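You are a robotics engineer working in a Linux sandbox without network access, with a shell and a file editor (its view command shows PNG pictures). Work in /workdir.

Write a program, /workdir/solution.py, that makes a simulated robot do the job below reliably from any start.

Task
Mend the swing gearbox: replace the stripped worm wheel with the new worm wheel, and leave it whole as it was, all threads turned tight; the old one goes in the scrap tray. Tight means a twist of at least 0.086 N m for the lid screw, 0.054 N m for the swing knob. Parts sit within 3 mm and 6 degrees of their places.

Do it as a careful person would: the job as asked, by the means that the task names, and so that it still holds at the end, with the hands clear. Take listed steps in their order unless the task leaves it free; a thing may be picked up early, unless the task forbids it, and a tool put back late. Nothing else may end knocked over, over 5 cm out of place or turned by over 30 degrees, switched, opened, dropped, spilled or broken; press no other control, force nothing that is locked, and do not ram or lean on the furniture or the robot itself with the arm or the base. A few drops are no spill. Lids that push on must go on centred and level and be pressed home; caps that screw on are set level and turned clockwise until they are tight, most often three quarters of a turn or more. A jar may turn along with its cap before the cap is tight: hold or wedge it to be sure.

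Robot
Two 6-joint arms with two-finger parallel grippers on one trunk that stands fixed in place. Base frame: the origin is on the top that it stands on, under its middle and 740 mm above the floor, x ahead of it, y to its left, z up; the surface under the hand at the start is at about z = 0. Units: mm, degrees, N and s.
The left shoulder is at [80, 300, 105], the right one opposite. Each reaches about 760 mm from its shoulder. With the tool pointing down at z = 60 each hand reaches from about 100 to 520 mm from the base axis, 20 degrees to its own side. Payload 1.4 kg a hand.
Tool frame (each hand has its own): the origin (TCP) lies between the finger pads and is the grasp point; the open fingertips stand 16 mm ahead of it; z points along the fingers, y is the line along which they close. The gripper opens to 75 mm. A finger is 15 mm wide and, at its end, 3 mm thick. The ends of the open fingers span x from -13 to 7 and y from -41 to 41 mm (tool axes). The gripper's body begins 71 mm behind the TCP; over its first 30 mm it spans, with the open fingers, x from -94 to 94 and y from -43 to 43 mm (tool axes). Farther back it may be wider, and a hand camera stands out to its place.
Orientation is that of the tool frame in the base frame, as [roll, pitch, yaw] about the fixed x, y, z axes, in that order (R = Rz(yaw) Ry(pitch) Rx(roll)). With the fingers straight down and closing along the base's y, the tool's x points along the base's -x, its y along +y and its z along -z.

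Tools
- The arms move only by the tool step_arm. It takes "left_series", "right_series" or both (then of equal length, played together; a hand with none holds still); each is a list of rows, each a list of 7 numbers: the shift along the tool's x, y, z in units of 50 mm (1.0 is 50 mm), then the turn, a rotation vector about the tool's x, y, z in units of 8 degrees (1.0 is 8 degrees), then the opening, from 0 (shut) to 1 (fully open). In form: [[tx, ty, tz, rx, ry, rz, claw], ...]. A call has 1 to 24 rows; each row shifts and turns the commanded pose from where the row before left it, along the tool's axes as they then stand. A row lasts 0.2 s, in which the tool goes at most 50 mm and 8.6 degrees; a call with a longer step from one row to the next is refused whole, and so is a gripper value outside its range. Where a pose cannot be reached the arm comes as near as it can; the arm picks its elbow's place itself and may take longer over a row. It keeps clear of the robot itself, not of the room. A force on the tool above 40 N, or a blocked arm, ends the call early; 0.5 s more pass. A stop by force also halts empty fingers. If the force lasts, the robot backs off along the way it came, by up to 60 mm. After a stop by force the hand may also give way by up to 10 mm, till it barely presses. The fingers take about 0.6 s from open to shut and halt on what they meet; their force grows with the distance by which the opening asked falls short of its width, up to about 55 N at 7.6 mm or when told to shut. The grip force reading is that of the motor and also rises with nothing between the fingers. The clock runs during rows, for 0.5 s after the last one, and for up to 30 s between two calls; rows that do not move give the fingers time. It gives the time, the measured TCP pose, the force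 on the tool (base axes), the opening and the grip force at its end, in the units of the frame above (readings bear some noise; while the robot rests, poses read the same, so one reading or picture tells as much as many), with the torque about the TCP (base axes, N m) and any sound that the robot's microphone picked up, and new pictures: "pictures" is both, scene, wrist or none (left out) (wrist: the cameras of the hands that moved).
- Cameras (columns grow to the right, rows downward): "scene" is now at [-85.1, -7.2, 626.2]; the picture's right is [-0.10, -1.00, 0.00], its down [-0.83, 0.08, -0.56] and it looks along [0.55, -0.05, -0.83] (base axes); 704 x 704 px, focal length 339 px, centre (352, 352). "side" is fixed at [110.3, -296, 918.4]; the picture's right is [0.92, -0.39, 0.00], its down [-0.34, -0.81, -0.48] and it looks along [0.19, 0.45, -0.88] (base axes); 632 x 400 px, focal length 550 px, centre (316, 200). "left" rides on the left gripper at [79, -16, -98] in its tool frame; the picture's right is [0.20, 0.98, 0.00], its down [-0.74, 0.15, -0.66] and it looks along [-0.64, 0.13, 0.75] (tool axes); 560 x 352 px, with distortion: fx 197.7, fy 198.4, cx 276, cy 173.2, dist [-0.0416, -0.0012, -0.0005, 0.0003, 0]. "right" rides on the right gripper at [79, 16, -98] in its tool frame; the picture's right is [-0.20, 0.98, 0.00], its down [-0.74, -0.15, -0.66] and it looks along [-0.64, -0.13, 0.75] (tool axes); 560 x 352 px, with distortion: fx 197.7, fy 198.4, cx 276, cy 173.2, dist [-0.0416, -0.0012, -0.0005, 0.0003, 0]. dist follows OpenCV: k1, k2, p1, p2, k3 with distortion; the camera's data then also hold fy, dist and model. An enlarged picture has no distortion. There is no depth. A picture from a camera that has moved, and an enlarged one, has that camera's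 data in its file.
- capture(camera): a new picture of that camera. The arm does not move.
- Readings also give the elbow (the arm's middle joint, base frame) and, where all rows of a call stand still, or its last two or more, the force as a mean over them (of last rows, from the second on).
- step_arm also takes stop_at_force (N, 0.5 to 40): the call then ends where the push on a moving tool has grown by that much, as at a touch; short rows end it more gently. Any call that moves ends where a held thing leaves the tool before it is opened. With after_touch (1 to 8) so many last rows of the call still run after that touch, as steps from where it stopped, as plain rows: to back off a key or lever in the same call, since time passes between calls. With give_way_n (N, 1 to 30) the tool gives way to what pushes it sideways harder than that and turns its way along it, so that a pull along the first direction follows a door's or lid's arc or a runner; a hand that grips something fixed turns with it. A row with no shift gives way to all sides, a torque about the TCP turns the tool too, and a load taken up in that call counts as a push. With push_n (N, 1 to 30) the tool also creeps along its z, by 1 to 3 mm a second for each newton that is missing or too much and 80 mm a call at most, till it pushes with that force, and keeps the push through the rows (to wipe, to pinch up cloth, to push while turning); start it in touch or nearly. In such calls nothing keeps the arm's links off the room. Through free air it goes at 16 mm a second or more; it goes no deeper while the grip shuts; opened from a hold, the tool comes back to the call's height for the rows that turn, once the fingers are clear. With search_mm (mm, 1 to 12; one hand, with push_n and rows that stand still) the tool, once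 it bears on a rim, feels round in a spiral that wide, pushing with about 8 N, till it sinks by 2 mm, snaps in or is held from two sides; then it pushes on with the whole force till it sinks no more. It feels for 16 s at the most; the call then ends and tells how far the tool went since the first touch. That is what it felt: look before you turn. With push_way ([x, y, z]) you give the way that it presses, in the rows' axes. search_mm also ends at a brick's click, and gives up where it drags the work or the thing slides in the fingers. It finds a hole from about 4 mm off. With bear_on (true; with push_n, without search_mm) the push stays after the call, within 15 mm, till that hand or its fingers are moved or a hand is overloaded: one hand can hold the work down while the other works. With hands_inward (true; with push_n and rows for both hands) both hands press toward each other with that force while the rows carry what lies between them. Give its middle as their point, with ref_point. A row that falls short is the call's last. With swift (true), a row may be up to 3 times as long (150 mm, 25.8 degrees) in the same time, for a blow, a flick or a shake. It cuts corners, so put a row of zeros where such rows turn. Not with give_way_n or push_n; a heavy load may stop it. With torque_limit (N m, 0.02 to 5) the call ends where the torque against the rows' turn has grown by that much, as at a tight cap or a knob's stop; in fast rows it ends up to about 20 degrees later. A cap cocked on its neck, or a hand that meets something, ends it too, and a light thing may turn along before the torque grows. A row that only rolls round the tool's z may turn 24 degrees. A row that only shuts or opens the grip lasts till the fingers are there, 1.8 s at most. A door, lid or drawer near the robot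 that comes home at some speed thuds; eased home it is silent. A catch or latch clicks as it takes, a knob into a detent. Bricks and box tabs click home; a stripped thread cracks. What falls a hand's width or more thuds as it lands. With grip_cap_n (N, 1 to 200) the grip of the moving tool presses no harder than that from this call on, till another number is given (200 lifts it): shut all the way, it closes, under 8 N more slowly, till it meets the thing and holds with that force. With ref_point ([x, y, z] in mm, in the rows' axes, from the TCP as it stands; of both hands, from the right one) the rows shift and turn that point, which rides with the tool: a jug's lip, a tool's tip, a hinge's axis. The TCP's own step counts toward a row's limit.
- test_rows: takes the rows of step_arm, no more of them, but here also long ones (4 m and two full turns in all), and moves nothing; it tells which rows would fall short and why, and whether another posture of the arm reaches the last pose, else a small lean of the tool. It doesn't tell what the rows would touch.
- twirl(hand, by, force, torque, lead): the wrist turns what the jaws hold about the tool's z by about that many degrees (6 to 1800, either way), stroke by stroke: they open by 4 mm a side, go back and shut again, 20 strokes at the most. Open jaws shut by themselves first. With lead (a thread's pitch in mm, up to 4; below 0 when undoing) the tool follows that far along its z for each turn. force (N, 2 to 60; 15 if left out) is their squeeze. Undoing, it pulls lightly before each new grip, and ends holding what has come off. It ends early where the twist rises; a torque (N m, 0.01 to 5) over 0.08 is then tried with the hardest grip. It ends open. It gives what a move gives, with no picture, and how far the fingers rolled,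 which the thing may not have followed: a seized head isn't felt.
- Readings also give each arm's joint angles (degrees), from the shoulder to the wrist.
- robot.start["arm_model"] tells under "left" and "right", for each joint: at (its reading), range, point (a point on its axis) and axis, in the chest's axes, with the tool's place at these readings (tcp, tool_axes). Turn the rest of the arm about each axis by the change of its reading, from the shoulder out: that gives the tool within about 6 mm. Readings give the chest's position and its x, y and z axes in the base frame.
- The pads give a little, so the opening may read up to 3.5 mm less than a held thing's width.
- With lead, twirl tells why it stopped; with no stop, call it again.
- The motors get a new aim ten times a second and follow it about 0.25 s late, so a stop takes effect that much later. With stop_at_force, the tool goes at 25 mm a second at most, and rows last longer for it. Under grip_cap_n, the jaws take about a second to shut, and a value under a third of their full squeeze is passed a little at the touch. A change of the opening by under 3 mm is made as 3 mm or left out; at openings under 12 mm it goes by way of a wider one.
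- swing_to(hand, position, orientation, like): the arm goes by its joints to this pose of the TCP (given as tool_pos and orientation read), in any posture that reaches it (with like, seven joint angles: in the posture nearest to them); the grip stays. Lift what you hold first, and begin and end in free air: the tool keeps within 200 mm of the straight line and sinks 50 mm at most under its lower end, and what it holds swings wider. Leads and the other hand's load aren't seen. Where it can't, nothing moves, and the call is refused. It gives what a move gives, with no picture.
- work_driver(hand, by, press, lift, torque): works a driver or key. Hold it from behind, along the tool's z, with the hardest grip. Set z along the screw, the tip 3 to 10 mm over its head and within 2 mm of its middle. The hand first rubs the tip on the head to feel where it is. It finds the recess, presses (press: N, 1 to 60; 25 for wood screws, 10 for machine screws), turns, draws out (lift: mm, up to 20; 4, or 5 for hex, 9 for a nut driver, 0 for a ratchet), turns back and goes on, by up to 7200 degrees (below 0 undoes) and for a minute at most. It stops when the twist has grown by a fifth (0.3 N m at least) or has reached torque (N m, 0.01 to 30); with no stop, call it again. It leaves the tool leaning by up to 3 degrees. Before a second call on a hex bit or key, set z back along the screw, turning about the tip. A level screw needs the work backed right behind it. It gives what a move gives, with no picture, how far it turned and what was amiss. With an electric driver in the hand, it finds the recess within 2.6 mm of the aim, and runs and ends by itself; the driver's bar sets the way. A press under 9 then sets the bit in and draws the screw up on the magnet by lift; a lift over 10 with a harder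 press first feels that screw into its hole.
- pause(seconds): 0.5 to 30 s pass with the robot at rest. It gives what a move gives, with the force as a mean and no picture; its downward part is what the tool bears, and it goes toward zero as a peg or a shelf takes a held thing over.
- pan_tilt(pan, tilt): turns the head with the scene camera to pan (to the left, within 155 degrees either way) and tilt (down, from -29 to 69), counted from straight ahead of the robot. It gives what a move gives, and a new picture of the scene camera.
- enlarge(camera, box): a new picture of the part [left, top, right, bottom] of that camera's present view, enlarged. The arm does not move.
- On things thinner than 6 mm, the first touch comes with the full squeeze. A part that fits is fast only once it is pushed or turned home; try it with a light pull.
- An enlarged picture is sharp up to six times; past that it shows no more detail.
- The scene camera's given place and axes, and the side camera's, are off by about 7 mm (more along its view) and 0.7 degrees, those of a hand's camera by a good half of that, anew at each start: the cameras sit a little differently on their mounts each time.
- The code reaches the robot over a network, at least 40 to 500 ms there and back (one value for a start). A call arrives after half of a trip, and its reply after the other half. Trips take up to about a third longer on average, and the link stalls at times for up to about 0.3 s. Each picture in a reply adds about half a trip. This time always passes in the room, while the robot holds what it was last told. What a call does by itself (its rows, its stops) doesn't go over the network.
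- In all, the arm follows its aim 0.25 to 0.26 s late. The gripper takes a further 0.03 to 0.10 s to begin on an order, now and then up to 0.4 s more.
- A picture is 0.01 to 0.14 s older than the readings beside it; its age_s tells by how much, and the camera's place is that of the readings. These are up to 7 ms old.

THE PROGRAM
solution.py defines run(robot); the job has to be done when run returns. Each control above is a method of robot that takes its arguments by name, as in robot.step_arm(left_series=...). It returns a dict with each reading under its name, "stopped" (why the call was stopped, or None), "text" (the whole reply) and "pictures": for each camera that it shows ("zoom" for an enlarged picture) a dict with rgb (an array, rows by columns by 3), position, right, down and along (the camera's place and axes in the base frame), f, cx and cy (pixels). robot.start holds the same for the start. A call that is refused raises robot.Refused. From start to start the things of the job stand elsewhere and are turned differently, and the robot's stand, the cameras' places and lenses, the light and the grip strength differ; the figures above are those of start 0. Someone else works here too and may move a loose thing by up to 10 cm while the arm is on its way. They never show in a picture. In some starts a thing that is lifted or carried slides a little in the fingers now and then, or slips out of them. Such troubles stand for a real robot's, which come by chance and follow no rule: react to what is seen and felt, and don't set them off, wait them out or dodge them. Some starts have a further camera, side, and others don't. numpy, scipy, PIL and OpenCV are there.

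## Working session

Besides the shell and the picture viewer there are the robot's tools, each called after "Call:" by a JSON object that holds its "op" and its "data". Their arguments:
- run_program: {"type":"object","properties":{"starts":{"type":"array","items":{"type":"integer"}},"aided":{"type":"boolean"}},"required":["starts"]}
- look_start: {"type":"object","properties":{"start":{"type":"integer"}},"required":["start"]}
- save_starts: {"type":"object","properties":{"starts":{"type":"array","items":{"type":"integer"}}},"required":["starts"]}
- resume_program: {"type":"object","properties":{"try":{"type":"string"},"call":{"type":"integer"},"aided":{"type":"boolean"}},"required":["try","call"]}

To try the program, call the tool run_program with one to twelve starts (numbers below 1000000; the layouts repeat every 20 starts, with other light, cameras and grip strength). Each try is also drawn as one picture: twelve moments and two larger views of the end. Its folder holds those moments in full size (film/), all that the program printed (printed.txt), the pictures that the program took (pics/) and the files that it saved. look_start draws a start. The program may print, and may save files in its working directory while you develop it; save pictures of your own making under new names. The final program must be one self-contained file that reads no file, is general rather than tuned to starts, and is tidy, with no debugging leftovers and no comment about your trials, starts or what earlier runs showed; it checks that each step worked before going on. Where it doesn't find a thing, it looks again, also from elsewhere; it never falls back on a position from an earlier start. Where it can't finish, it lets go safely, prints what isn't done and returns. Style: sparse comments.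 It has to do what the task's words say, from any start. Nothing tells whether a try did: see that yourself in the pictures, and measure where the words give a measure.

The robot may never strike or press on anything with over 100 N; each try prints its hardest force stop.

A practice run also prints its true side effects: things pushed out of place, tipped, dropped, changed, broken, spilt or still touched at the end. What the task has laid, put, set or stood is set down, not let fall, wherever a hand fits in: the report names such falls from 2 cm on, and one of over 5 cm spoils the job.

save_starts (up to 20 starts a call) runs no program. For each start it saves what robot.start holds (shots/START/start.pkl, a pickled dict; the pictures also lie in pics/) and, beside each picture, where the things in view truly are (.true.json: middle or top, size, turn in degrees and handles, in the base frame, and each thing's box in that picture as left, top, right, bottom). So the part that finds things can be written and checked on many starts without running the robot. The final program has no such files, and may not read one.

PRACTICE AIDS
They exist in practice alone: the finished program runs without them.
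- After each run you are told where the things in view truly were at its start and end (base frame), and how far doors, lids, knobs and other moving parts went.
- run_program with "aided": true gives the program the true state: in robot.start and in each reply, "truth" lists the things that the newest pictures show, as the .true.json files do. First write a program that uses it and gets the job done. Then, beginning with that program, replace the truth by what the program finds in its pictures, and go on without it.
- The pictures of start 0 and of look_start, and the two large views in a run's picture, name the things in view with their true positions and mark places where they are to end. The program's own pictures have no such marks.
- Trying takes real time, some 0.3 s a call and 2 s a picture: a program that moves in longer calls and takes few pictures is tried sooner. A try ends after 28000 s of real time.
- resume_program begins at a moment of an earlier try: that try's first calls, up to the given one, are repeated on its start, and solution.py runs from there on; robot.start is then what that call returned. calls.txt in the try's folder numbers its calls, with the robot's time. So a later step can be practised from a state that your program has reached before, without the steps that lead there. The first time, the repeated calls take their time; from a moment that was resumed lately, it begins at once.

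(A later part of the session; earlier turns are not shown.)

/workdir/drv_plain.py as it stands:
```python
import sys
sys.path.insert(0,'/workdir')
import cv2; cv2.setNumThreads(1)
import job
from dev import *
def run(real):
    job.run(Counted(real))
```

Call:
{"op": "run_program", "data": {"starts": [100,101,102,103,104,105,106,107,108,109,110,111], "aided": false}}

```text
start 100: the program ran to its end; ended at 1243 s after 701 calls; force stops 0; side effects: none; picture: runs/047_start100/film.png
truly, at the start (base frame, mm): new worm wheel middle [198.0, -11.0, 23.0], turned 170.0 degrees; gearbox lid middle [270.0, 5.0, 43.0], turned -90.0 degrees; lid screw middle [270.0, -33.0, 55.0], turned -90.0 degrees; swing knob middle [267.0, 29.0, 69.0], turned -90.0 degrees; scrap top [373.0, 68.0, 16.0], turned 143.0 degrees; scrap tray middle [373.0, 68.0, 23.0], turned 143.0 degrees; gearbox housing middle [270.0, 12.0, 40.0], turned -90.0 degrees; gearbox board middle [315.0, 5.0, 13.0], turned -90.0 degrees; gearbox leaflet middle [595.0, 5.0, 133.0], turned -90.0 degrees
truly, at the end (base frame, mm): crank gear middle [267.0, 5.0, 27.0], turned -90.0 degrees; new worm wheel middle [268.0, 29.0, 37.0], turned 124.0 degrees; gearbox lid middle [271.0, 6.0, 43.0], turned -90.0 degrees; lid screw middle [271.0, -33.0, 55.0], turned -100.0 degrees; swing knob middle [267.0, 29.0, 69.0], turned -85.0 degrees; stripped worm wheel middle [371.0, 71.0, 27.0], turned -89.0 degrees; scrap top [373.0, 68.0, 16.0], turned 143.0 degrees; scrap tray middle [373.0, 68.0, 23.0], turned 143.0 degrees; gearbox housing middle [270.0, 12.0, 40.0], turned -90.0 degrees; gearbox board middle [315.0, 5.0, 13.0], turned -90.0 degrees
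Mishap: the swing knob isn't where it was
The gearbox is mended.

start 101: the program ran to its end; ended at 1223 s after 670 calls; force stops 0; side effects: none; picture: runs/047_start101/film.png
truly, at the start (base frame, mm): new worm wheel middle [303.0, 138.0, 23.0], turned -99.0 degrees; gearbox lid middle [270.0, -95.0, 43.0], turned -90.0 degrees; lid screw middle [270.0, -133.0, 55.0], turned -90.0 degrees; swing knob middle [267.0, -71.0, 69.0], turned -90.0 degrees; scrap top [373.0, -34.0, 16.0], turned -31.0 degrees; gearbox board middle [315.0, -95.0, 13.0], turned -90.0 degrees; gearbox housing middle [270.0, -88.0, 40.0], turned -90.0 degrees; gearbox leaflet middle [595.0, -95.0, 133.0], turned -90.0 degrees; scrap tray middle [373.0, -34.0, 23.0], turned -31.0 degrees
truly, at the end (base frame, mm): crank gear middle [267.0, -95.0, 27.0], turned -88.0 degrees; new worm wheel middle [268.0, -71.0, 37.0], turned -33.0 degrees; gearbox lid middle [271.0, -95.0, 43.0], turned -90.0 degrees; lid screw middle [271.0, -133.0, 55.0], turned -107.0 degrees; swing knob middle [268.0, -71.0, 69.0], turned -87.0 degrees; stripped worm wheel middle [372.0, -33.0, 27.0], turned -155.0 degrees; scrap top [373.0, -34.0, 16.0], turned -31.0 degrees; gearbox housing middle [271.0, -88.0, 40.0], turned -90.0 degrees; gearbox board middle [315.0, -95.0, 13.0], turned -90.0 degrees; scrap tray middle [373.0, -34.0, 23.0], turned -31.0 degrees
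The gearbox is mended.

start 102: the program ran to its end; ended at 1340 s after 672 calls; force stops 0; side effects: none; picture: runs/047_start102/film.png
truly, at the start (base frame, mm): new worm wheel middle [285.0, 116.0, 23.0], turned 59.0 degrees; gearbox lid middle [270.0, -95.0, 43.0], turned -90.0 degrees; lid screw middle [270.0, -133.0, 55.0], turned -90.0 degrees; swing knob middle [267.0, -71.0, 69.0], turned -90.0 degrees; scrap top [373.0, -77.0, 16.0], turned -112.0 degrees; scrap tray middle [373.0, -77.0, 23.0], turned -112.0 degrees; gearbox board middle [315.0, -95.0, 13.0], turned -90.0 degrees; gearbox housing middle [270.0, -88.0, 40.0], turned -90.0 degrees; gearbox leaflet middle [595.0, -95.0, 133.0], turned -90.0 degrees
truly, at the end (base frame, mm): crank gear middle [268.0, -95.0, 27.0], turned -90.0 degrees; new worm wheel middle [267.0, -71.0, 37.0], turned 129.0 degrees; gearbox lid middle [270.0, -95.0, 43.0], turned -90.0 degrees; lid screw middle [270.0, -133.0, 55.0], turned -105.0 degrees; swing knob middle [267.0, -71.0, 69.0], turned -90.0 degrees; stripped worm wheel middle [373.0, -77.0, 27.0], turned -88.0 degrees; scrap top [373.0, -77.0, 16.0], turned -112.0 degrees; gearbox housing middle [270.0, -88.0, 40.0], turned -90.0 degrees; gearbox board middle [315.0, -95.0, 13.0], turned -90.0 degrees; scrap tray middle [373.0, -77.0, 23.0], turned -112.0 degrees
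The gearbox is mended.

start 103: the program ran to its end; ended at 1193 s after 684 calls; force stops 0; side effects: none; picture: runs/047_start103/film.png
truly, at the start (base frame, mm): new worm wheel middle [251.0, 86.0, 23.0], turned -56.0 degrees; gearbox lid middle [220.0, -45.0, 43.0], turned -90.0 degrees; lid screw middle [220.0, -83.0, 55.0], turned -90.0 degrees; swing knob middle [217.0, -21.0, 69.0], turned -90.0 degrees; scrap top [325.0, 125.0, 16.0], turned -90.0 degrees; scrap tray middle [325.0, 125.0, 23.0], turned -90.0 degrees; gearbox leaflet middle [545.0, -45.0, 133.0], turned -90.0 degrees; gearbox board middle [265.0, -45.0, 13.0], turned -90.0 degrees; gearbox housing middle [220.0, -38.0, 40.0], turned -90.0 degrees
truly, at the end (base frame, mm): crank gear middle [218.0, -46.0, 27.0], turned -92.0 degrees; new worm wheel middle [218.0, -21.0, 37.0], turned -73.0 degrees; gearbox lid middle [221.0, -45.0, 43.0], turned -90.0 degrees; lid screw middle [220.0, -83.0, 55.0], turned -96.0 degrees; swing knob middle [217.0, -21.0, 69.0], turned -93.0 degrees; stripped worm wheel middle [324.0, 125.0, 27.0], turned -75.0 degrees; scrap top [325.0, 125.0, 16.0], turned -90.0 degrees; scrap tray middle [325.0, 125.0, 23.0], turned -90.0 degrees; gearbox housing middle [220.0, -38.0, 40.0], turned -90.0 degrees; gearbox board middle [265.0, -45.0, 13.0], turned -90.0 degrees
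The gearbox is mended.

start 104: the program ran to its end; ended at 857 s after 521 calls; force stops 0; side effects: gb case was pushed out of place; picture: runs/047_start104/film.png
truly, at the start (base frame, mm): new worm wheel middle [262.0, -40.0, 23.0], turned 175.0 degrees; gearbox lid middle [270.0, -145.0, 43.0], turned -90.0 degrees; lid screw middle [270.0, -183.0, 55.0], turned -90.0 degrees; swing knob middle [267.0, -121.0, 69.0], turned -90.0 degrees; scrap top [375.0, 25.0, 16.0], turned -90.0 degrees; gearbox board middle [315.0, -145.0, 13.0], turned -90.0 degrees; gearbox housing middle [270.0, -138.0, 40.0], turned -90.0 degrees; gearbox leaflet middle [595.0, -145.0, 133.0], turned -90.0 degrees; scrap tray middle [375.0, 25.0, 23.0], turned -90.0 degrees
truly, at the end (base frame, mm): new worm wheel middle [262.0, -40.0, 23.0], turned 175.0 degrees; gearbox lid middle [338.0, -319.0, 43.0], turned 175.0 degrees; lid screw middle [300.0, -315.0, 58.0], turned 177.0 degrees; swing knob middle [359.0, -119.0, 25.0], turned 166.0 degrees; scrap top [375.0, 25.0, 16.0], turned -90.0 degrees; gearbox housing middle [345.0, -319.0, 40.0], turned 175.0 degrees; gearbox board middle [315.0, -145.0, 13.0], turned -90.0 degrees; scrap tray middle [375.0, 25.0, 23.0], turned -90.0 degrees; gearbox leaflet middle [595.0, -145.0, 133.0], turned -90.0 degrees
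Mishap: the right arm was stopped (stopped in row 13 (right hand): the held thing left the tool; the commanded pose is now the measured one)
Mishap: the lid isn't where it was
Mishap: the right arm was stopped (stopped in row 13 (right hand): the held thing left the tool; the commanded pose is now the measured one)
Mishap: the lid isn't where it was
Mishap: the grip missed the stripped worm wheel
Mishap: the grip missed the stripped worm wheel
Mishap: the grip missed the stripped worm wheel
Mishap: the grip missed the stripped worm wheel
Mishap: the grip missed the stripped worm wheel
Stopped: no way on after 5 attempts. Not done: put the stripped wheel in the tray, fit the new wheel, screw the lid on, screw the knob on, take the hand away.

start 105: the program ran to its end; ended at 1337 s after 727 calls; force stops 0; side effects: none; picture: runs/047_start105/film.png
truly, at the start (base frame, mm): new worm wheel middle [186.0, 71.0, 18.0], turned -29.0 degrees; gearbox lid middle [270.0, 5.0, 43.0], turned -90.0 degrees; lid screw middle [270.0, -33.0, 55.0], turned -90.0 degrees; swing knob middle [267.0, 29.0, 69.0], turned -90.0 degrees; scrap top [375.0, 175.0, 16.0], turned -90.0 degrees; scrap tray middle [375.0, 175.0, 23.0], turned -90.0 degrees; gearbox housing middle [270.0, 12.0, 40.0], turned -90.0 degrees; gearbox board middle [315.0, 5.0, 13.0], turned -90.0 degrees; gearbox leaflet middle [595.0, 5.0, 133.0], turned -90.0 degrees
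truly, at the end (base frame, mm): crank gear middle [268.0, 5.0, 27.0], turned -90.0 degrees; new worm wheel middle [268.0, 29.0, 37.0], turned -78.0 degrees; gearbox lid middle [271.0, 6.0, 43.0], turned -90.0 degrees; lid screw middle [271.0, -33.0, 55.0], turned -93.0 degrees; swing knob middle [268.0, 29.0, 69.0], turned -81.0 degrees; stripped worm wheel middle [375.0, 176.0, 27.0], turned -71.0 degrees; scrap top [375.0, 175.0, 16.0], turned -90.0 degrees; scrap tray middle [375.0, 175.0, 23.0], turned -90.0 degrees; gearbox housing middle [271.0, 12.0, 40.0], turned -90.0 degrees; gearbox board middle [315.0, 5.0, 13.0], turned -90.0 degrees
The gearbox is mended.

start 106: the program ran to its end; ended at 1293 s after 706 calls; force stops 0; side effects: none; picture: runs/047_start106/film.png
truly, at the start (base frame, mm): new worm wheel middle [166.0, 93.0, 23.0], turned 161.0 degrees; gearbox lid middle [220.0, -45.0, 43.0], turned -90.0 degrees; lid screw middle [220.0, -83.0, 55.0], turned -90.0 degrees; swing knob middle [217.0, -21.0, 69.0], turned -90.0 degrees; scrap top [325.0, 125.0, 16.0], turned -90.0 degrees; scrap tray middle [325.0, 125.0, 23.0], turned -90.0 degrees; gearbox leaflet middle [545.0, -45.0, 133.0], turned -90.0 degrees; gearbox board middle [265.0, -45.0, 13.0], turned -90.0 degrees; gearbox housing middle [220.0, -38.0, 40.0], turned -90.0 degrees
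truly, at the end (base frame, mm): crank gear middle [218.0, -46.0, 27.0], turned -91.0 degrees; new worm wheel middle [218.0, -21.0, 37.0], turned 157.0 degrees; gearbox lid middle [221.0, -45.0, 43.0], turned -90.0 degrees; lid screw middle [221.0, -83.0, 55.0], turned -93.0 degrees; swing knob middle [218.0, -21.0, 69.0], turned -86.0 degrees; stripped worm wheel middle [325.0, 125.0, 27.0], turned -76.0 degrees; scrap top [325.0, 125.0, 16.0], turned -90.0 degrees; scrap tray middle [325.0, 125.0, 23.0], turned -90.0 degrees; gearbox housing middle [221.0, -38.0, 40.0], turned -90.0 degrees; gearbox board middle [265.0, -45.0, 13.0], turned -90.0 degrees
The gearbox is mended.

start 107: the program ran to its end; ended at 1224 s after 700 calls; force stops 0; side effects: none; picture: runs/047_start107/film.png
truly, at the start (base frame, mm): new worm wheel middle [192.0, 71.0, 23.0], turned -81.0 degrees; gearbox lid middle [220.0, -95.0, 43.0], turned -90.0 degrees; lid screw middle [220.0, -133.0, 55.0], turned -90.0 degrees; swing knob middle [217.0, -71.0, 69.0], turned -90.0 degrees; scrap top [325.0, -19.0, 16.0], turned -46.0 degrees; gearbox leaflet middle [545.0, -95.0, 133.0], turned -90.0 degrees; gearbox board middle [265.0, -95.0, 13.0], turned -90.0 degrees; gearbox housing middle [220.0, -88.0, 40.0], turned -90.0 degrees; scrap tray middle [325.0, -19.0, 23.0], turned -46.0 degrees
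truly, at the end (base frame, mm): new worm wheel middle [218.0, -71.0, 37.0], turned -97.0 degrees; gearbox lid middle [221.0, -95.0, 43.0], turned -90.0 degrees; lid screw middle [221.0, -133.0, 55.0], turned -99.0 degrees; swing knob middle [218.0, -71.0, 69.0], turned -90.0 degrees; stripped worm wheel middle [322.0, -20.0, 27.0], turned -83.0 degrees; scrap top [325.0, -19.0, 16.0], turned -46.0 degrees; gearbox housing middle [221.0, -88.0, 40.0], turned -90.0 degrees; gearbox board middle [265.0, -95.0, 13.0], turned -90.0 degrees; scrap tray middle [325.0, -19.0, 23.0], turned -46.0 degrees; gearbox leaflet middle [545.0, -95.0, 133.0], turned -90.0 degrees
The gearbox is mended.

start 108: the program ran to its end; ended at 1421 s after 668 calls; force stops 0; side effects: none; picture: runs/047_start108/film.png
truly, at the start (base frame, mm): new worm wheel middle [291.0, -105.0, 23.0], turned 173.0 degrees; gearbox lid middle [220.0, -45.0, 43.0], turned -90.0 degrees; lid screw middle [220.0, -83.0, 55.0], turned -90.0 degrees; swing knob middle [217.0, -21.0, 69.0], turned -90.0 degrees; scrap top [321.0, 74.0, 16.0], turned -106.0 degrees; gearbox leaflet middle [545.0, -45.0, 133.0], turned -90.0 degrees; gearbox board middle [265.0, -45.0, 13.0], turned -90.0 degrees; scrap tray middle [321.0, 74.0, 23.0], turned -106.0 degrees; gearbox housing middle [220.0, -38.0, 40.0], turned -90.0 degrees
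truly, at the end (base frame, mm): crank gear middle [217.0, -45.0, 27.0], turned -88.0 degrees; new worm wheel middle [217.0, -21.0, 37.0], turned -166.0 degrees; gearbox lid middle [220.0, -45.0, 43.0], turned -90.0 degrees; lid screw middle [221.0, -83.0, 55.0], turned -92.0 degrees; swing knob middle [217.0, -21.0, 69.0], turned -92.0 degrees; stripped worm wheel middle [323.0, 74.0, 27.0], turned -103.0 degrees; scrap top [321.0, 74.0, 16.0], turned -106.0 degrees; gearbox housing middle [220.0, -38.0, 40.0], turned -90.0 degrees; scrap tray middle [321.0, 74.0, 23.0], turned -106.0 degrees; gearbox board middle [265.0, -45.0, 13.0], turned -90.0 degrees
The gearbox is mended.

start 109: the program ran to its end; ended at 1478 s after 766 calls; force stops 0; side effects: none; picture: runs/047_start109/film.png
truly, at the start (base frame, mm): new worm wheel middle [223.0, -33.0, 23.0], turned -128.0 degrees; gearbox lid middle [270.0, -145.0, 43.0], turned -90.0 degrees; lid screw middle [270.0, -183.0, 55.0], turned -90.0 degrees; swing knob middle [267.0, -121.0, 69.0], turned -90.0 degrees; scrap top [371.0, 1.0, 16.0], turned 70.0 degrees; gearbox board middle [315.0, -145.0, 13.0], turned -90.0 degrees; gearbox housing middle [270.0, -138.0, 40.0], turned -90.0 degrees; gearbox leaflet middle [595.0, -145.0, 133.0], turned -90.0 degrees; scrap tray middle [371.0, 1.0, 23.0], turned 70.0 degrees
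truly, at the end (base frame, mm): new worm wheel middle [267.0, -122.0, 37.0], turned -145.0 degrees; gearbox lid middle [271.0, -145.0, 43.0], turned -90.0 degrees; lid screw middle [271.0, -183.0, 55.0], turned -91.0 degrees; swing knob middle [268.0, -121.0, 69.0], turned -93.0 degrees; stripped worm wheel middle [369.0, -1.0, 27.0], turned 5.0 degrees; scrap top [371.0, 1.0, 16.0], turned 70.0 degrees; gearbox housing middle [271.0, -138.0, 40.0], turned -90.0 degrees; gearbox board middle [315.0, -145.0, 13.0], turned -90.0 degrees; scrap tray middle [371.0, 1.0, 23.0], turned 70.0 degrees; gearbox leaflet middle [595.0, -145.0, 133.0], turned -90.0 degrees
Mishap: the right arm was stopped (stopped in row 7 (right hand): the held thing left the tool; the commanded pose is now the measured one)
The gearbox is mended.

start 110: the program ran to its end; ended at 1188 s after 672 calls; force stops 0; side effects: none; picture: runs/047_start110/film.png
truly, at the start (base frame, mm): new worm wheel middle [304.0, -100.0, 23.0], turned -173.0 degrees; gearbox lid middle [220.0, -45.0, 43.0], turned -90.0 degrees; lid screw middle [220.0, -83.0, 55.0], turned -90.0 degrees; swing knob middle [217.0, -21.0, 69.0], turned -90.0 degrees; scrap top [325.0, 125.0, 16.0], turned -90.0 degrees; scrap tray middle [325.0, 125.0, 23.0], turned -90.0 degrees; gearbox leaflet middle [545.0, -45.0, 133.0], turned -90.0 degrees; gearbox board middle [265.0, -45.0, 13.0], turned -90.0 degrees; gearbox housing middle [220.0, -38.0, 40.0], turned -90.0 degrees
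truly, at the end (base frame, mm): crank gear middle [217.0, -45.0, 27.0], turned -90.0 degrees; new worm wheel middle [217.0, -20.0, 37.0], turned -153.0 degrees; gearbox lid middle [220.0, -45.0, 43.0], turned -90.0 degrees; lid screw middle [220.0, -83.0, 55.0], turned -97.0 degrees; swing knob middle [217.0, -21.0, 69.0], turned -90.0 degrees; stripped worm wheel middle [324.0, 126.0, 27.0], turned -74.0 degrees; scrap top [325.0, 125.0, 16.0], turned -90.0 degrees; scrap tray middle [325.0, 125.0, 23.0], turned -90.0 degrees; gearbox housing middle [220.0, -38.0, 40.0], turned -90.0 degrees; gearbox board middle [265.0, -45.0, 13.0], turned -90.0 degrees
The gearbox is mended.

start 111: the program ran to its end; ended at 1362 s after 682 calls; force stops 0; side effects: none; picture: runs/047_start111/film.png
truly, at the start (base frame, mm): new worm wheel middle [200.0, 3.0, 23.0], turned 131.0 degrees; gearbox lid middle [270.0, -45.0, 43.0], turned -90.0 degrees; lid screw middle [270.0, -83.0, 55.0], turned -90.0 degrees; swing knob middle [267.0, -21.0, 69.0], turned -90.0 degrees; scrap top [375.0, 125.0, 16.0], turned -90.0 degrees; scrap tray middle [375.0, 125.0, 23.0], turned -90.0 degrees; gearbox board middle [315.0, -45.0, 13.0], turned -90.0 degrees; gearbox housing middle [270.0, -38.0, 40.0], turned -90.0 degrees; gearbox leaflet middle [595.0, -45.0, 133.0], turned -90.0 degrees
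truly, at the end (base frame, mm): crank gear middle [268.0, -45.0, 27.0], turned -89.0 degrees; new worm wheel middle [268.0, -21.0, 37.0], turned -145.0 degrees; gearbox lid middle [271.0, -45.0, 43.0], turned -90.0 degrees; lid screw middle [271.0, -83.0, 55.0], turned -99.0 degrees; swing knob middle [268.0, -21.0, 69.0], turned -91.0 degrees; stripped worm wheel middle [376.0, 127.0, 27.0], turned -76.0 degrees; scrap top [375.0, 125.0, 16.0], turned -90.0 degrees; scrap tray middle [375.0, 125.0, 23.0], turned -90.0 degrees; gearbox housing middle [271.0, -38.0, 40.0], turned -90.0 degrees; gearbox board middle [315.0, -45.0, 13.0], turned -90.0 degrees
The gearbox is mended.
```

```bash
cd /workdir && cp solution.py old/solution_047.py && cat runs/047_start104/printed.txt | head -20; ls runs/047_start104 runs/047_start104/film; awk '{print}' runs/047_start104/calls.txt | sed -n '150,330p' | awk '{printf "%s %s %s; ", $1,$2,$4}' | fold -w 200
```

```text
Mishap: the right arm was stopped (stopped in row 13 (right hand): the held thing left the tool; the commanded pose is now the measured one)
Mishap: the lid isn't where it was
Mishap: the right arm was stopped (stopped in row 13 (right hand): the held thing left the tool; the commanded pose is now the measured one)
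Mishap: the lid isn't where it was
Mishap: the grip missed the stripped worm wheel
Mishap: the grip missed the stripped worm wheel
Mishap: the grip missed the stripped worm wheel
Mishap: the grip missed the stripped worm wheel
Mishap: the grip missed the stripped worm wheel
Stopped: no way on after 5 attempts. Not done: put the stripped wheel in the tray, fit the new wheel, screw the lid on, screw the knob on, take the hand away.
runs/047_start104:
calls.txt
film
film.png
pics
printed.txt
solution.py

runs/047_start104/film:
00_0s.png
01_34s.png
02_62s.png
03_100s.png
04_157s.png
05_199s.png
06_283s.png
07_355s.png
08_490s.png
09_686s.png
10_764s.png
11_857s.png
150 304.1 pause; 151 304.3 capture; 152 305.8 step_arm; 153 307.3 pause; 154 308.7 step_arm; 155 309.6 swing_to; 156 311.0 step_arm; 157 312.5 pause; 158 312.6 capture; 159 312.8 enlarge; 160 314.2 st
ep_arm; 161 317.4 step_arm; 162 318.3 swing_to; 163 319.8 pause; 164 319.9 capture; 165 320.3 enlarge; 166 322.4 step_arm; 167 323.9 pause; 168 324.0 capture; 169 325.1 step_arm; 170 327.4 step_arm; 1
71 328.8 pause; 172 329.0 capture; 173 330.7 step_arm; 174 336.2 step_arm; 175 337.1 step_arm; 176 338.1 step_arm; 177 339.0 swing_to; 178 344.5 step_arm; 179 346.5 step_arm; 180 348.0 pause; 181 349.
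8 step_arm; 182 355.4 step_arm; 183 356.2 step_arm; 184 357.7 step_arm; 185 358.5 swing_to; 186 364.0 step_arm; 187 366.1 step_arm; 188 367.5 pause; 189 369.3 step_arm; 190 374.8 step_arm; 191 375.6 s
tep_arm; 192 376.7 step_arm; 193 377.6 swing_to; 194 383.0 step_arm; 195 385.1 step_arm; 196 386.6 pause; 197 388.4 step_arm; 198 393.9 step_arm; 199 394.9 step_arm; 200 395.9 step_arm; 201 396.8 swin
g_to; 202 402.2 step_arm; 203 404.3 step_arm; 204 405.7 pause; 205 407.6 step_arm; 206 413.0 step_arm; 207 413.9 step_arm; 208 415.3 step_arm; 209 416.2 swing_to; 210 421.6 step_arm; 211 423.7 step_ar
m; 212 425.1 pause; 213 426.8 step_arm; 214 432.2 step_arm; 215 433.1 step_arm; 216 434.6 step_arm; 217 435.4 swing_to; 218 440.9 step_arm; 219 443.0 step_arm; 220 444.4 pause; 221 446.1 step_arm; 222
 451.5 step_arm; 223 452.4 step_arm; 224 453.9 step_arm; 225 454.7 swing_to; 226 460.2 step_arm; 227 462.3 step_arm; 228 463.7 pause; 229 465.4 step_arm; 230 470.9 step_arm; 231 471.7 step_arm; 232 47
3.2 step_arm; 233 474.0 swing_to; 234 479.5 step_arm; 235 481.5 step_arm; 236 483.0 pause; 237 484.8 step_arm; 238 490.3 step_arm; 239 491.1 step_arm; 240 492.6 step_arm; 241 493.4 swing_to; 242 498.9
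 step_arm; 243 500.9 step_arm; 244 502.4 pause; 245 504.0 step_arm; 246 509.5 step_arm; 247 510.5 step_arm; 248 512.0 step_arm; 249 512.9 swing_to; 250 513.9 step_arm; 251 515.6 step_arm; 252 516.4 sw
ing_to; 253 517.9 pause; 254 518.0 capture; 255 518.2 enlarge; 256 520.4 step_arm; 257 521.8 pause; 258 521.9 capture; 259 522.9 step_arm; 260 525.1 step_arm; 261 526.6 pause; 262 526.7 capture; 263 5
27.9 step_arm; 264 530.1 step_arm; 265 531.5 pause; 266 531.7 capture; 267 533.4 step_arm; 268 536.5 step_arm; 269 537.9 pause; 270 539.3 step_arm; 271 540.2 swing_to; 272 541.0 swing_to; 273 542.5 st
ep_arm; 274 544.0 pause; 275 544.2 capture; 276 544.4 enlarge; 277 544.7 capture; 278 544.9 enlarge; 279 548.9 step_arm; 280 549.0 enlarge; 281 549.4 enlarge; 282 560.3 step_arm; 283 561.1 swing_to; 2
84 562.6 pause; 285 562.7 capture; 286 562.9 enlarge; 287 565.1 step_arm; 288 566.5 pause; 289 566.6 capture; 290 566.9 enlarge; 291 568.0 step_arm; 292 570.3 step_arm; 293 571.7 pause; 294 571.8 capt
ure; 295 573.6 step_arm; 296 573.7 enlarge; 297 575.2 pause; 298 575.4 capture; 299 577.3 step_arm; 300 579.6 step_arm; 301 580.4 swing_to; 302 581.9 pause; 303 582.0 capture; 304 582.2 enlarge; 305 5
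84.5 step_arm; 306 586.0 pause; 307 586.1 capture; 308 588.5 step_arm; 309 589.9 pause; 310 592.2 step_arm; 311 593.1 swing_to; 312 594.5 step_arm; 313 596.0 pause; 314 596.1 capture; 315 596.3 enlarg
e; 316 597.3 swing_to; 317 598.7 step_arm; 318 602.2 step_arm; 319 602.3 enlarge; 320 602.7 enlarge; 321 613.8 step_arm; 322 614.6 swing_to; 323 616.1 pause; 324 616.2 capture; 325 616.5 enlarge; 326 
618.8 step_arm; 327 620.2 pause; 328 620.4 capture; 329 620.6 enlarge; 330 621.8 step_arm; 
```

View /workdir/runs/047_start104/film.png

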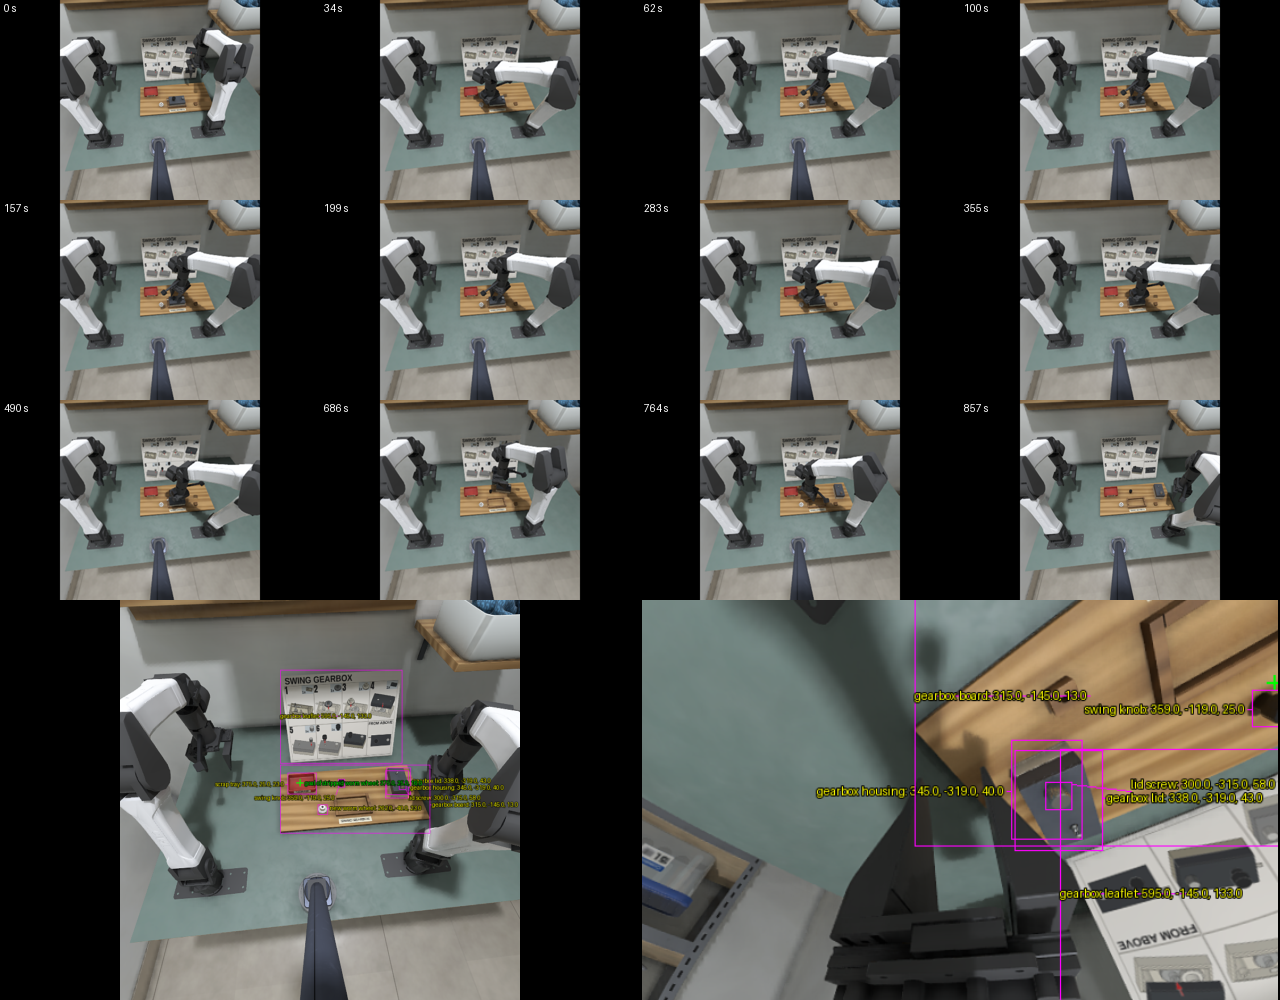

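```bash
cd /workdir && cat mont.py; ls runs/047_start104/pics | grep png | tr '\n' ' ' | fold -w 200; sed -n '262,300p' runs/047_start104/calls.txt | cut -c1-150
```

```text
import sys, cv2, numpy as np
def mont(files,out,cols=2,scale=1.0,label=True):
    ims=[cv2.imread(f) if isinstance(f,str) else f for f in files]
    ims=[cv2.resize(i,None,fx=scale,fy=scale,interpolation=cv2.INTER_AREA if scale<1 else cv2.INTER_CUBIC) for i in ims]
    H=max(i.shape[0] for i in ims);W=max(i.shape[1] for i in ims)
    rows=(len(ims)+cols-1)//cols
    g=np.zeros((rows*H,cols*W,3),np.uint8)
    for k,i in enumerate(ims):
        y,x=k//cols*H,k%cols*W
        g[y:y+i.shape[0],x:x+i.shape[1]]=i
        if label and isinstance(files[k],str): cv2.putText(g,files[k].split('/')[-1][:-4],(x+3,y+14),0,0.45,(0,255,255),1)
    cv2.imwrite(out,g)
if __name__=='__main__':
    mont(sys.argv[4:],sys.argv[1],int(sys.argv[2]),float(sys.argv[3]))
000_left.png 000_right.png 000_scene.png 000_side.png 001_zoom.png 002_zoom.png 003_zoom.png 004_zoom.png 009_zoom.png 013_zoom.png 014_right.png 019_right.png 020_zoom.png 024_right.png 028_right.png
 168_right.png 169_zoom.png 172_right.png 173_zoom.png 174_zoom.png 175_right.png 180_right.png 181_zoom.png 184_right.png 191_right.png 192_zoom.png 198_right.png 199_zoom.png 202_right.png 206_right
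.png 297_right.png 298_zoom.png 301_right.png 305_right.png 309_right.png 319_right.png 320_zoom.png 321_right.png 322_zoom.png 324_zoom.png 325_zoom.png 329_right.png 330_zoom.png 333_right.png 334_z
oom.png 338_right.png 341_zoom.png 343_right.png 348_right.png 349_zoom.png 352_right.png 359_right.png 360_zoom.png 364_zoom.png 365_zoom.png 370_right.png 371_zoom.png 374_right.png 375_zoom.png 379
_right.png 381_zoom.png 383_right.png 393_zoom.png 394_zoom.png 399_right.png 400_zoom.png 403_right.png 404_zoom.png 408_right.png 410_zoom.png 412_right.png 417_right.png 418_zoom.png 421_right.png 
429_right.png 430_zoom.png 434_zoom.png 435_zoom.png 439_right.png 440_zoom.png 443_right.png 444_zoom.png 448_right.png 450_zoom.png 452_right.png 458_right.png 459_zoom.png 462_right.png 469_right.p
ng 470_zoom.png 475_right.png 476_zoom.png 479_right.png 483_right.png 487_right.png 498_right.png 499_zoom.png 502_right.png 506_right.png 516_right.png 517_zoom.png 520_right.png 524_right.png 529_r
ight.png 539_right.png 540_zoom.png 543_right.png 547_right.png 557_right.png 558_zoom.png 561_right.png 565_right.png 262 526.7 s capture
263 527.9 s step_arm
264 530.1 s step_arm
265 531.5 s pause
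266 531.7 s capture
267 533.4 s step_arm
268 536.5 s step_arm
269 537.9 s pause
270 539.3 s step_arm
271 540.2 s swing_to
272 541.0 s swing_to
273 542.5 s step_arm
274 544.0 s pause
275 544.2 s capture
276 544.4 s enlarge
277 544.7 s capture
278 544.9 s enlarge
279 548.9 s step_arm
280 549.0 s enlarge
281 549.4 s enlarge
282 560.3 s step_arm
283 561.1 s swing_to
284 562.6 s pause
285 562.7 s capture
286 562.9 s enlarge
287 565.1 s step_arm
288 566.5 s pause
289 566.6 s capture
290 566.9 s enlarge
291 568.0 s step_arm
292 570.3 s step_arm
293 571.7 s pause
294 571.8 s capture
295 573.6 s step_arm
296 573.7 s enlarge
297 575.2 s pause
298 575.4 s capture
299 577.3 s step_arm
300 579.6 s step_arm
```

```bash
cd /workdir && P=runs/047_start104/pics && python3 mont.py /tmp/m.png 4 0.6 $P/309_right.png $P/319_right.png $P/320_zoom.png $P/322_zoom.png $P/325_zoom.png $P/329_right.png $P/330_zoom.png $P/338_right.png $P/343_right.png $P/348_right.png $P/352_right.png $P/359_right.png $P/365_zoom.png $P/383_right.png $P/394_zoom.png $P/412_right.png
```

```text
(no output)
```

View /tmp/m.png

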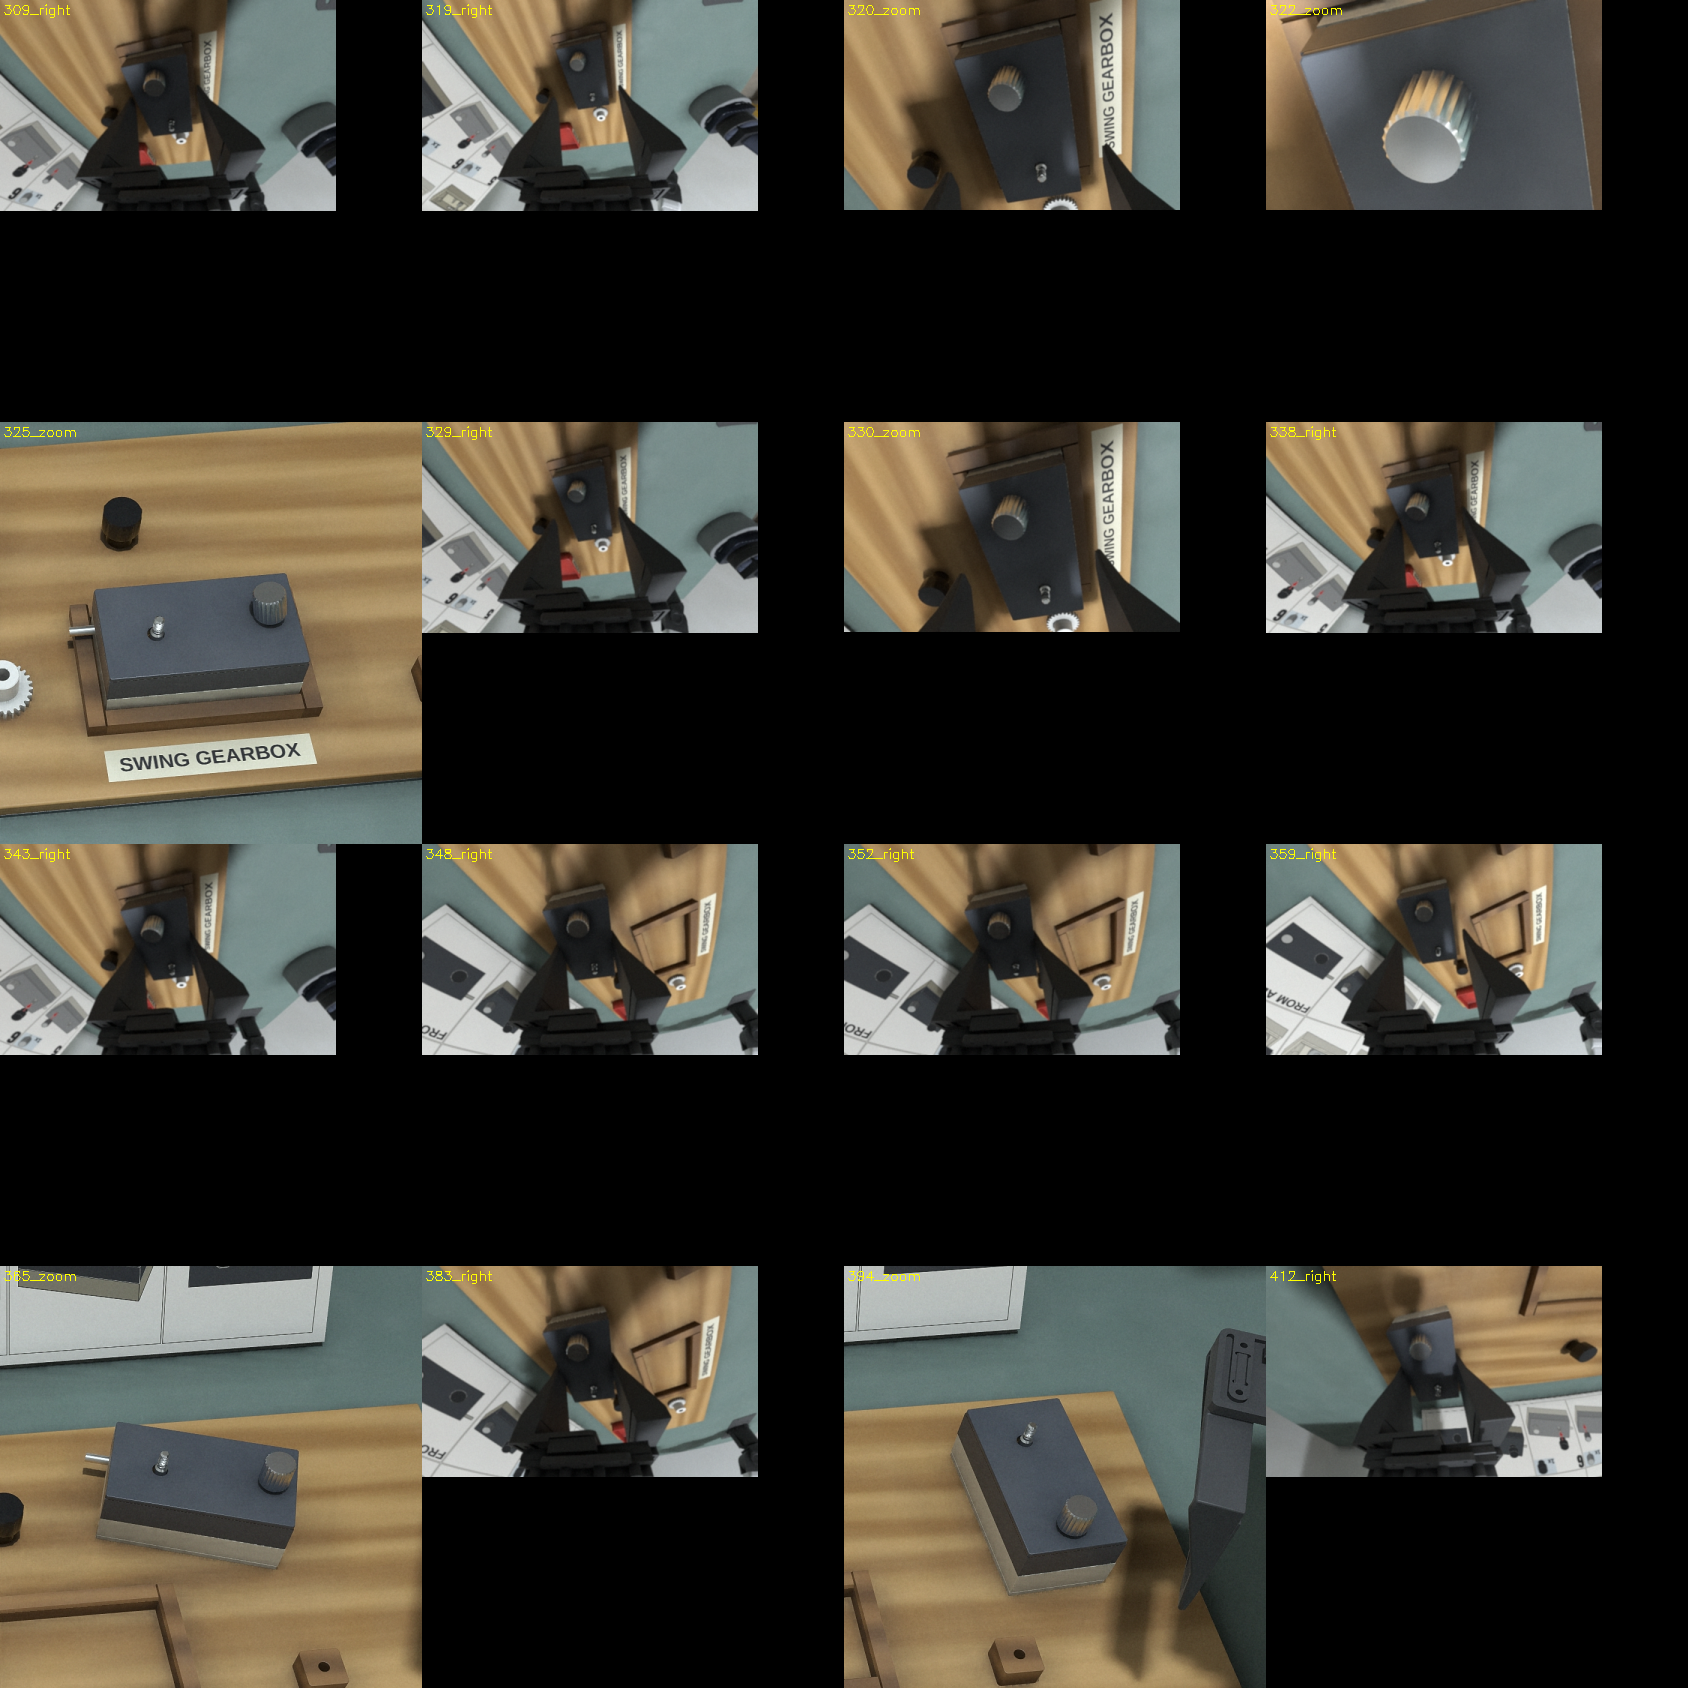

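```bash
cd /workdir && cp drv_plain.py solution.py
```

```text
(no output)
```

Call:
{"op": "run_program", "data": {"starts": [104], "aided": true}}

```text
start 104: the program ran to its end; ended at 1503 s after 866 calls; force stops 0; side effects: none; picture: runs/048_start104/film.png
truly, at the start (base frame, mm): new worm wheel middle [262.0, -40.0, 23.0], turned 175.0 degrees; gearbox lid middle [270.0, -145.0, 43.0], turned -90.0 degrees; lid screw middle [270.0, -183.0, 55.0], turned -90.0 degrees; swing knob middle [267.0, -121.0, 69.0], turned -90.0 degrees; scrap top [375.0, 25.0, 16.0], turned -90.0 degrees; gearbox board middle [315.0, -145.0, 13.0], turned -90.0 degrees; gearbox housing middle [270.0, -138.0, 40.0], turned -90.0 degrees; gearbox leaflet middle [595.0, -145.0, 133.0], turned -90.0 degrees; scrap tray middle [375.0, 25.0, 23.0], turned -90.0 degrees
truly, at the end (base frame, mm): new worm wheel middle [267.0, -121.0, 37.0], turned 160.0 degrees; gearbox lid middle [271.0, -145.0, 43.0], turned -90.0 degrees; lid screw middle [270.0, -183.0, 55.0], turned 171.0 degrees; swing knob middle [268.0, -121.0, 69.0], turned -154.0 degrees; stripped worm wheel middle [373.0, 25.0, 27.0], turned -165.0 degrees; scrap top [375.0, 25.0, 16.0], turned -90.0 degrees; gearbox housing middle [270.0, -138.0, 40.0], turned -90.0 degrees; gearbox board middle [315.0, -145.0, 13.0], turned -90.0 degrees; scrap tray middle [375.0, 25.0, 23.0], turned -90.0 degrees; gearbox leaflet middle [595.0, -145.0, 133.0], turned -90.0 degrees
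Mishap: the lid doesn't come off the gearbox
Mishap: the right arm was stopped (stopped in row 1 (right hand): the held thing left the tool; the commanded pose is now the measured one)
Mishap: the swing knob isn't where it was
The gearbox is mended.
```

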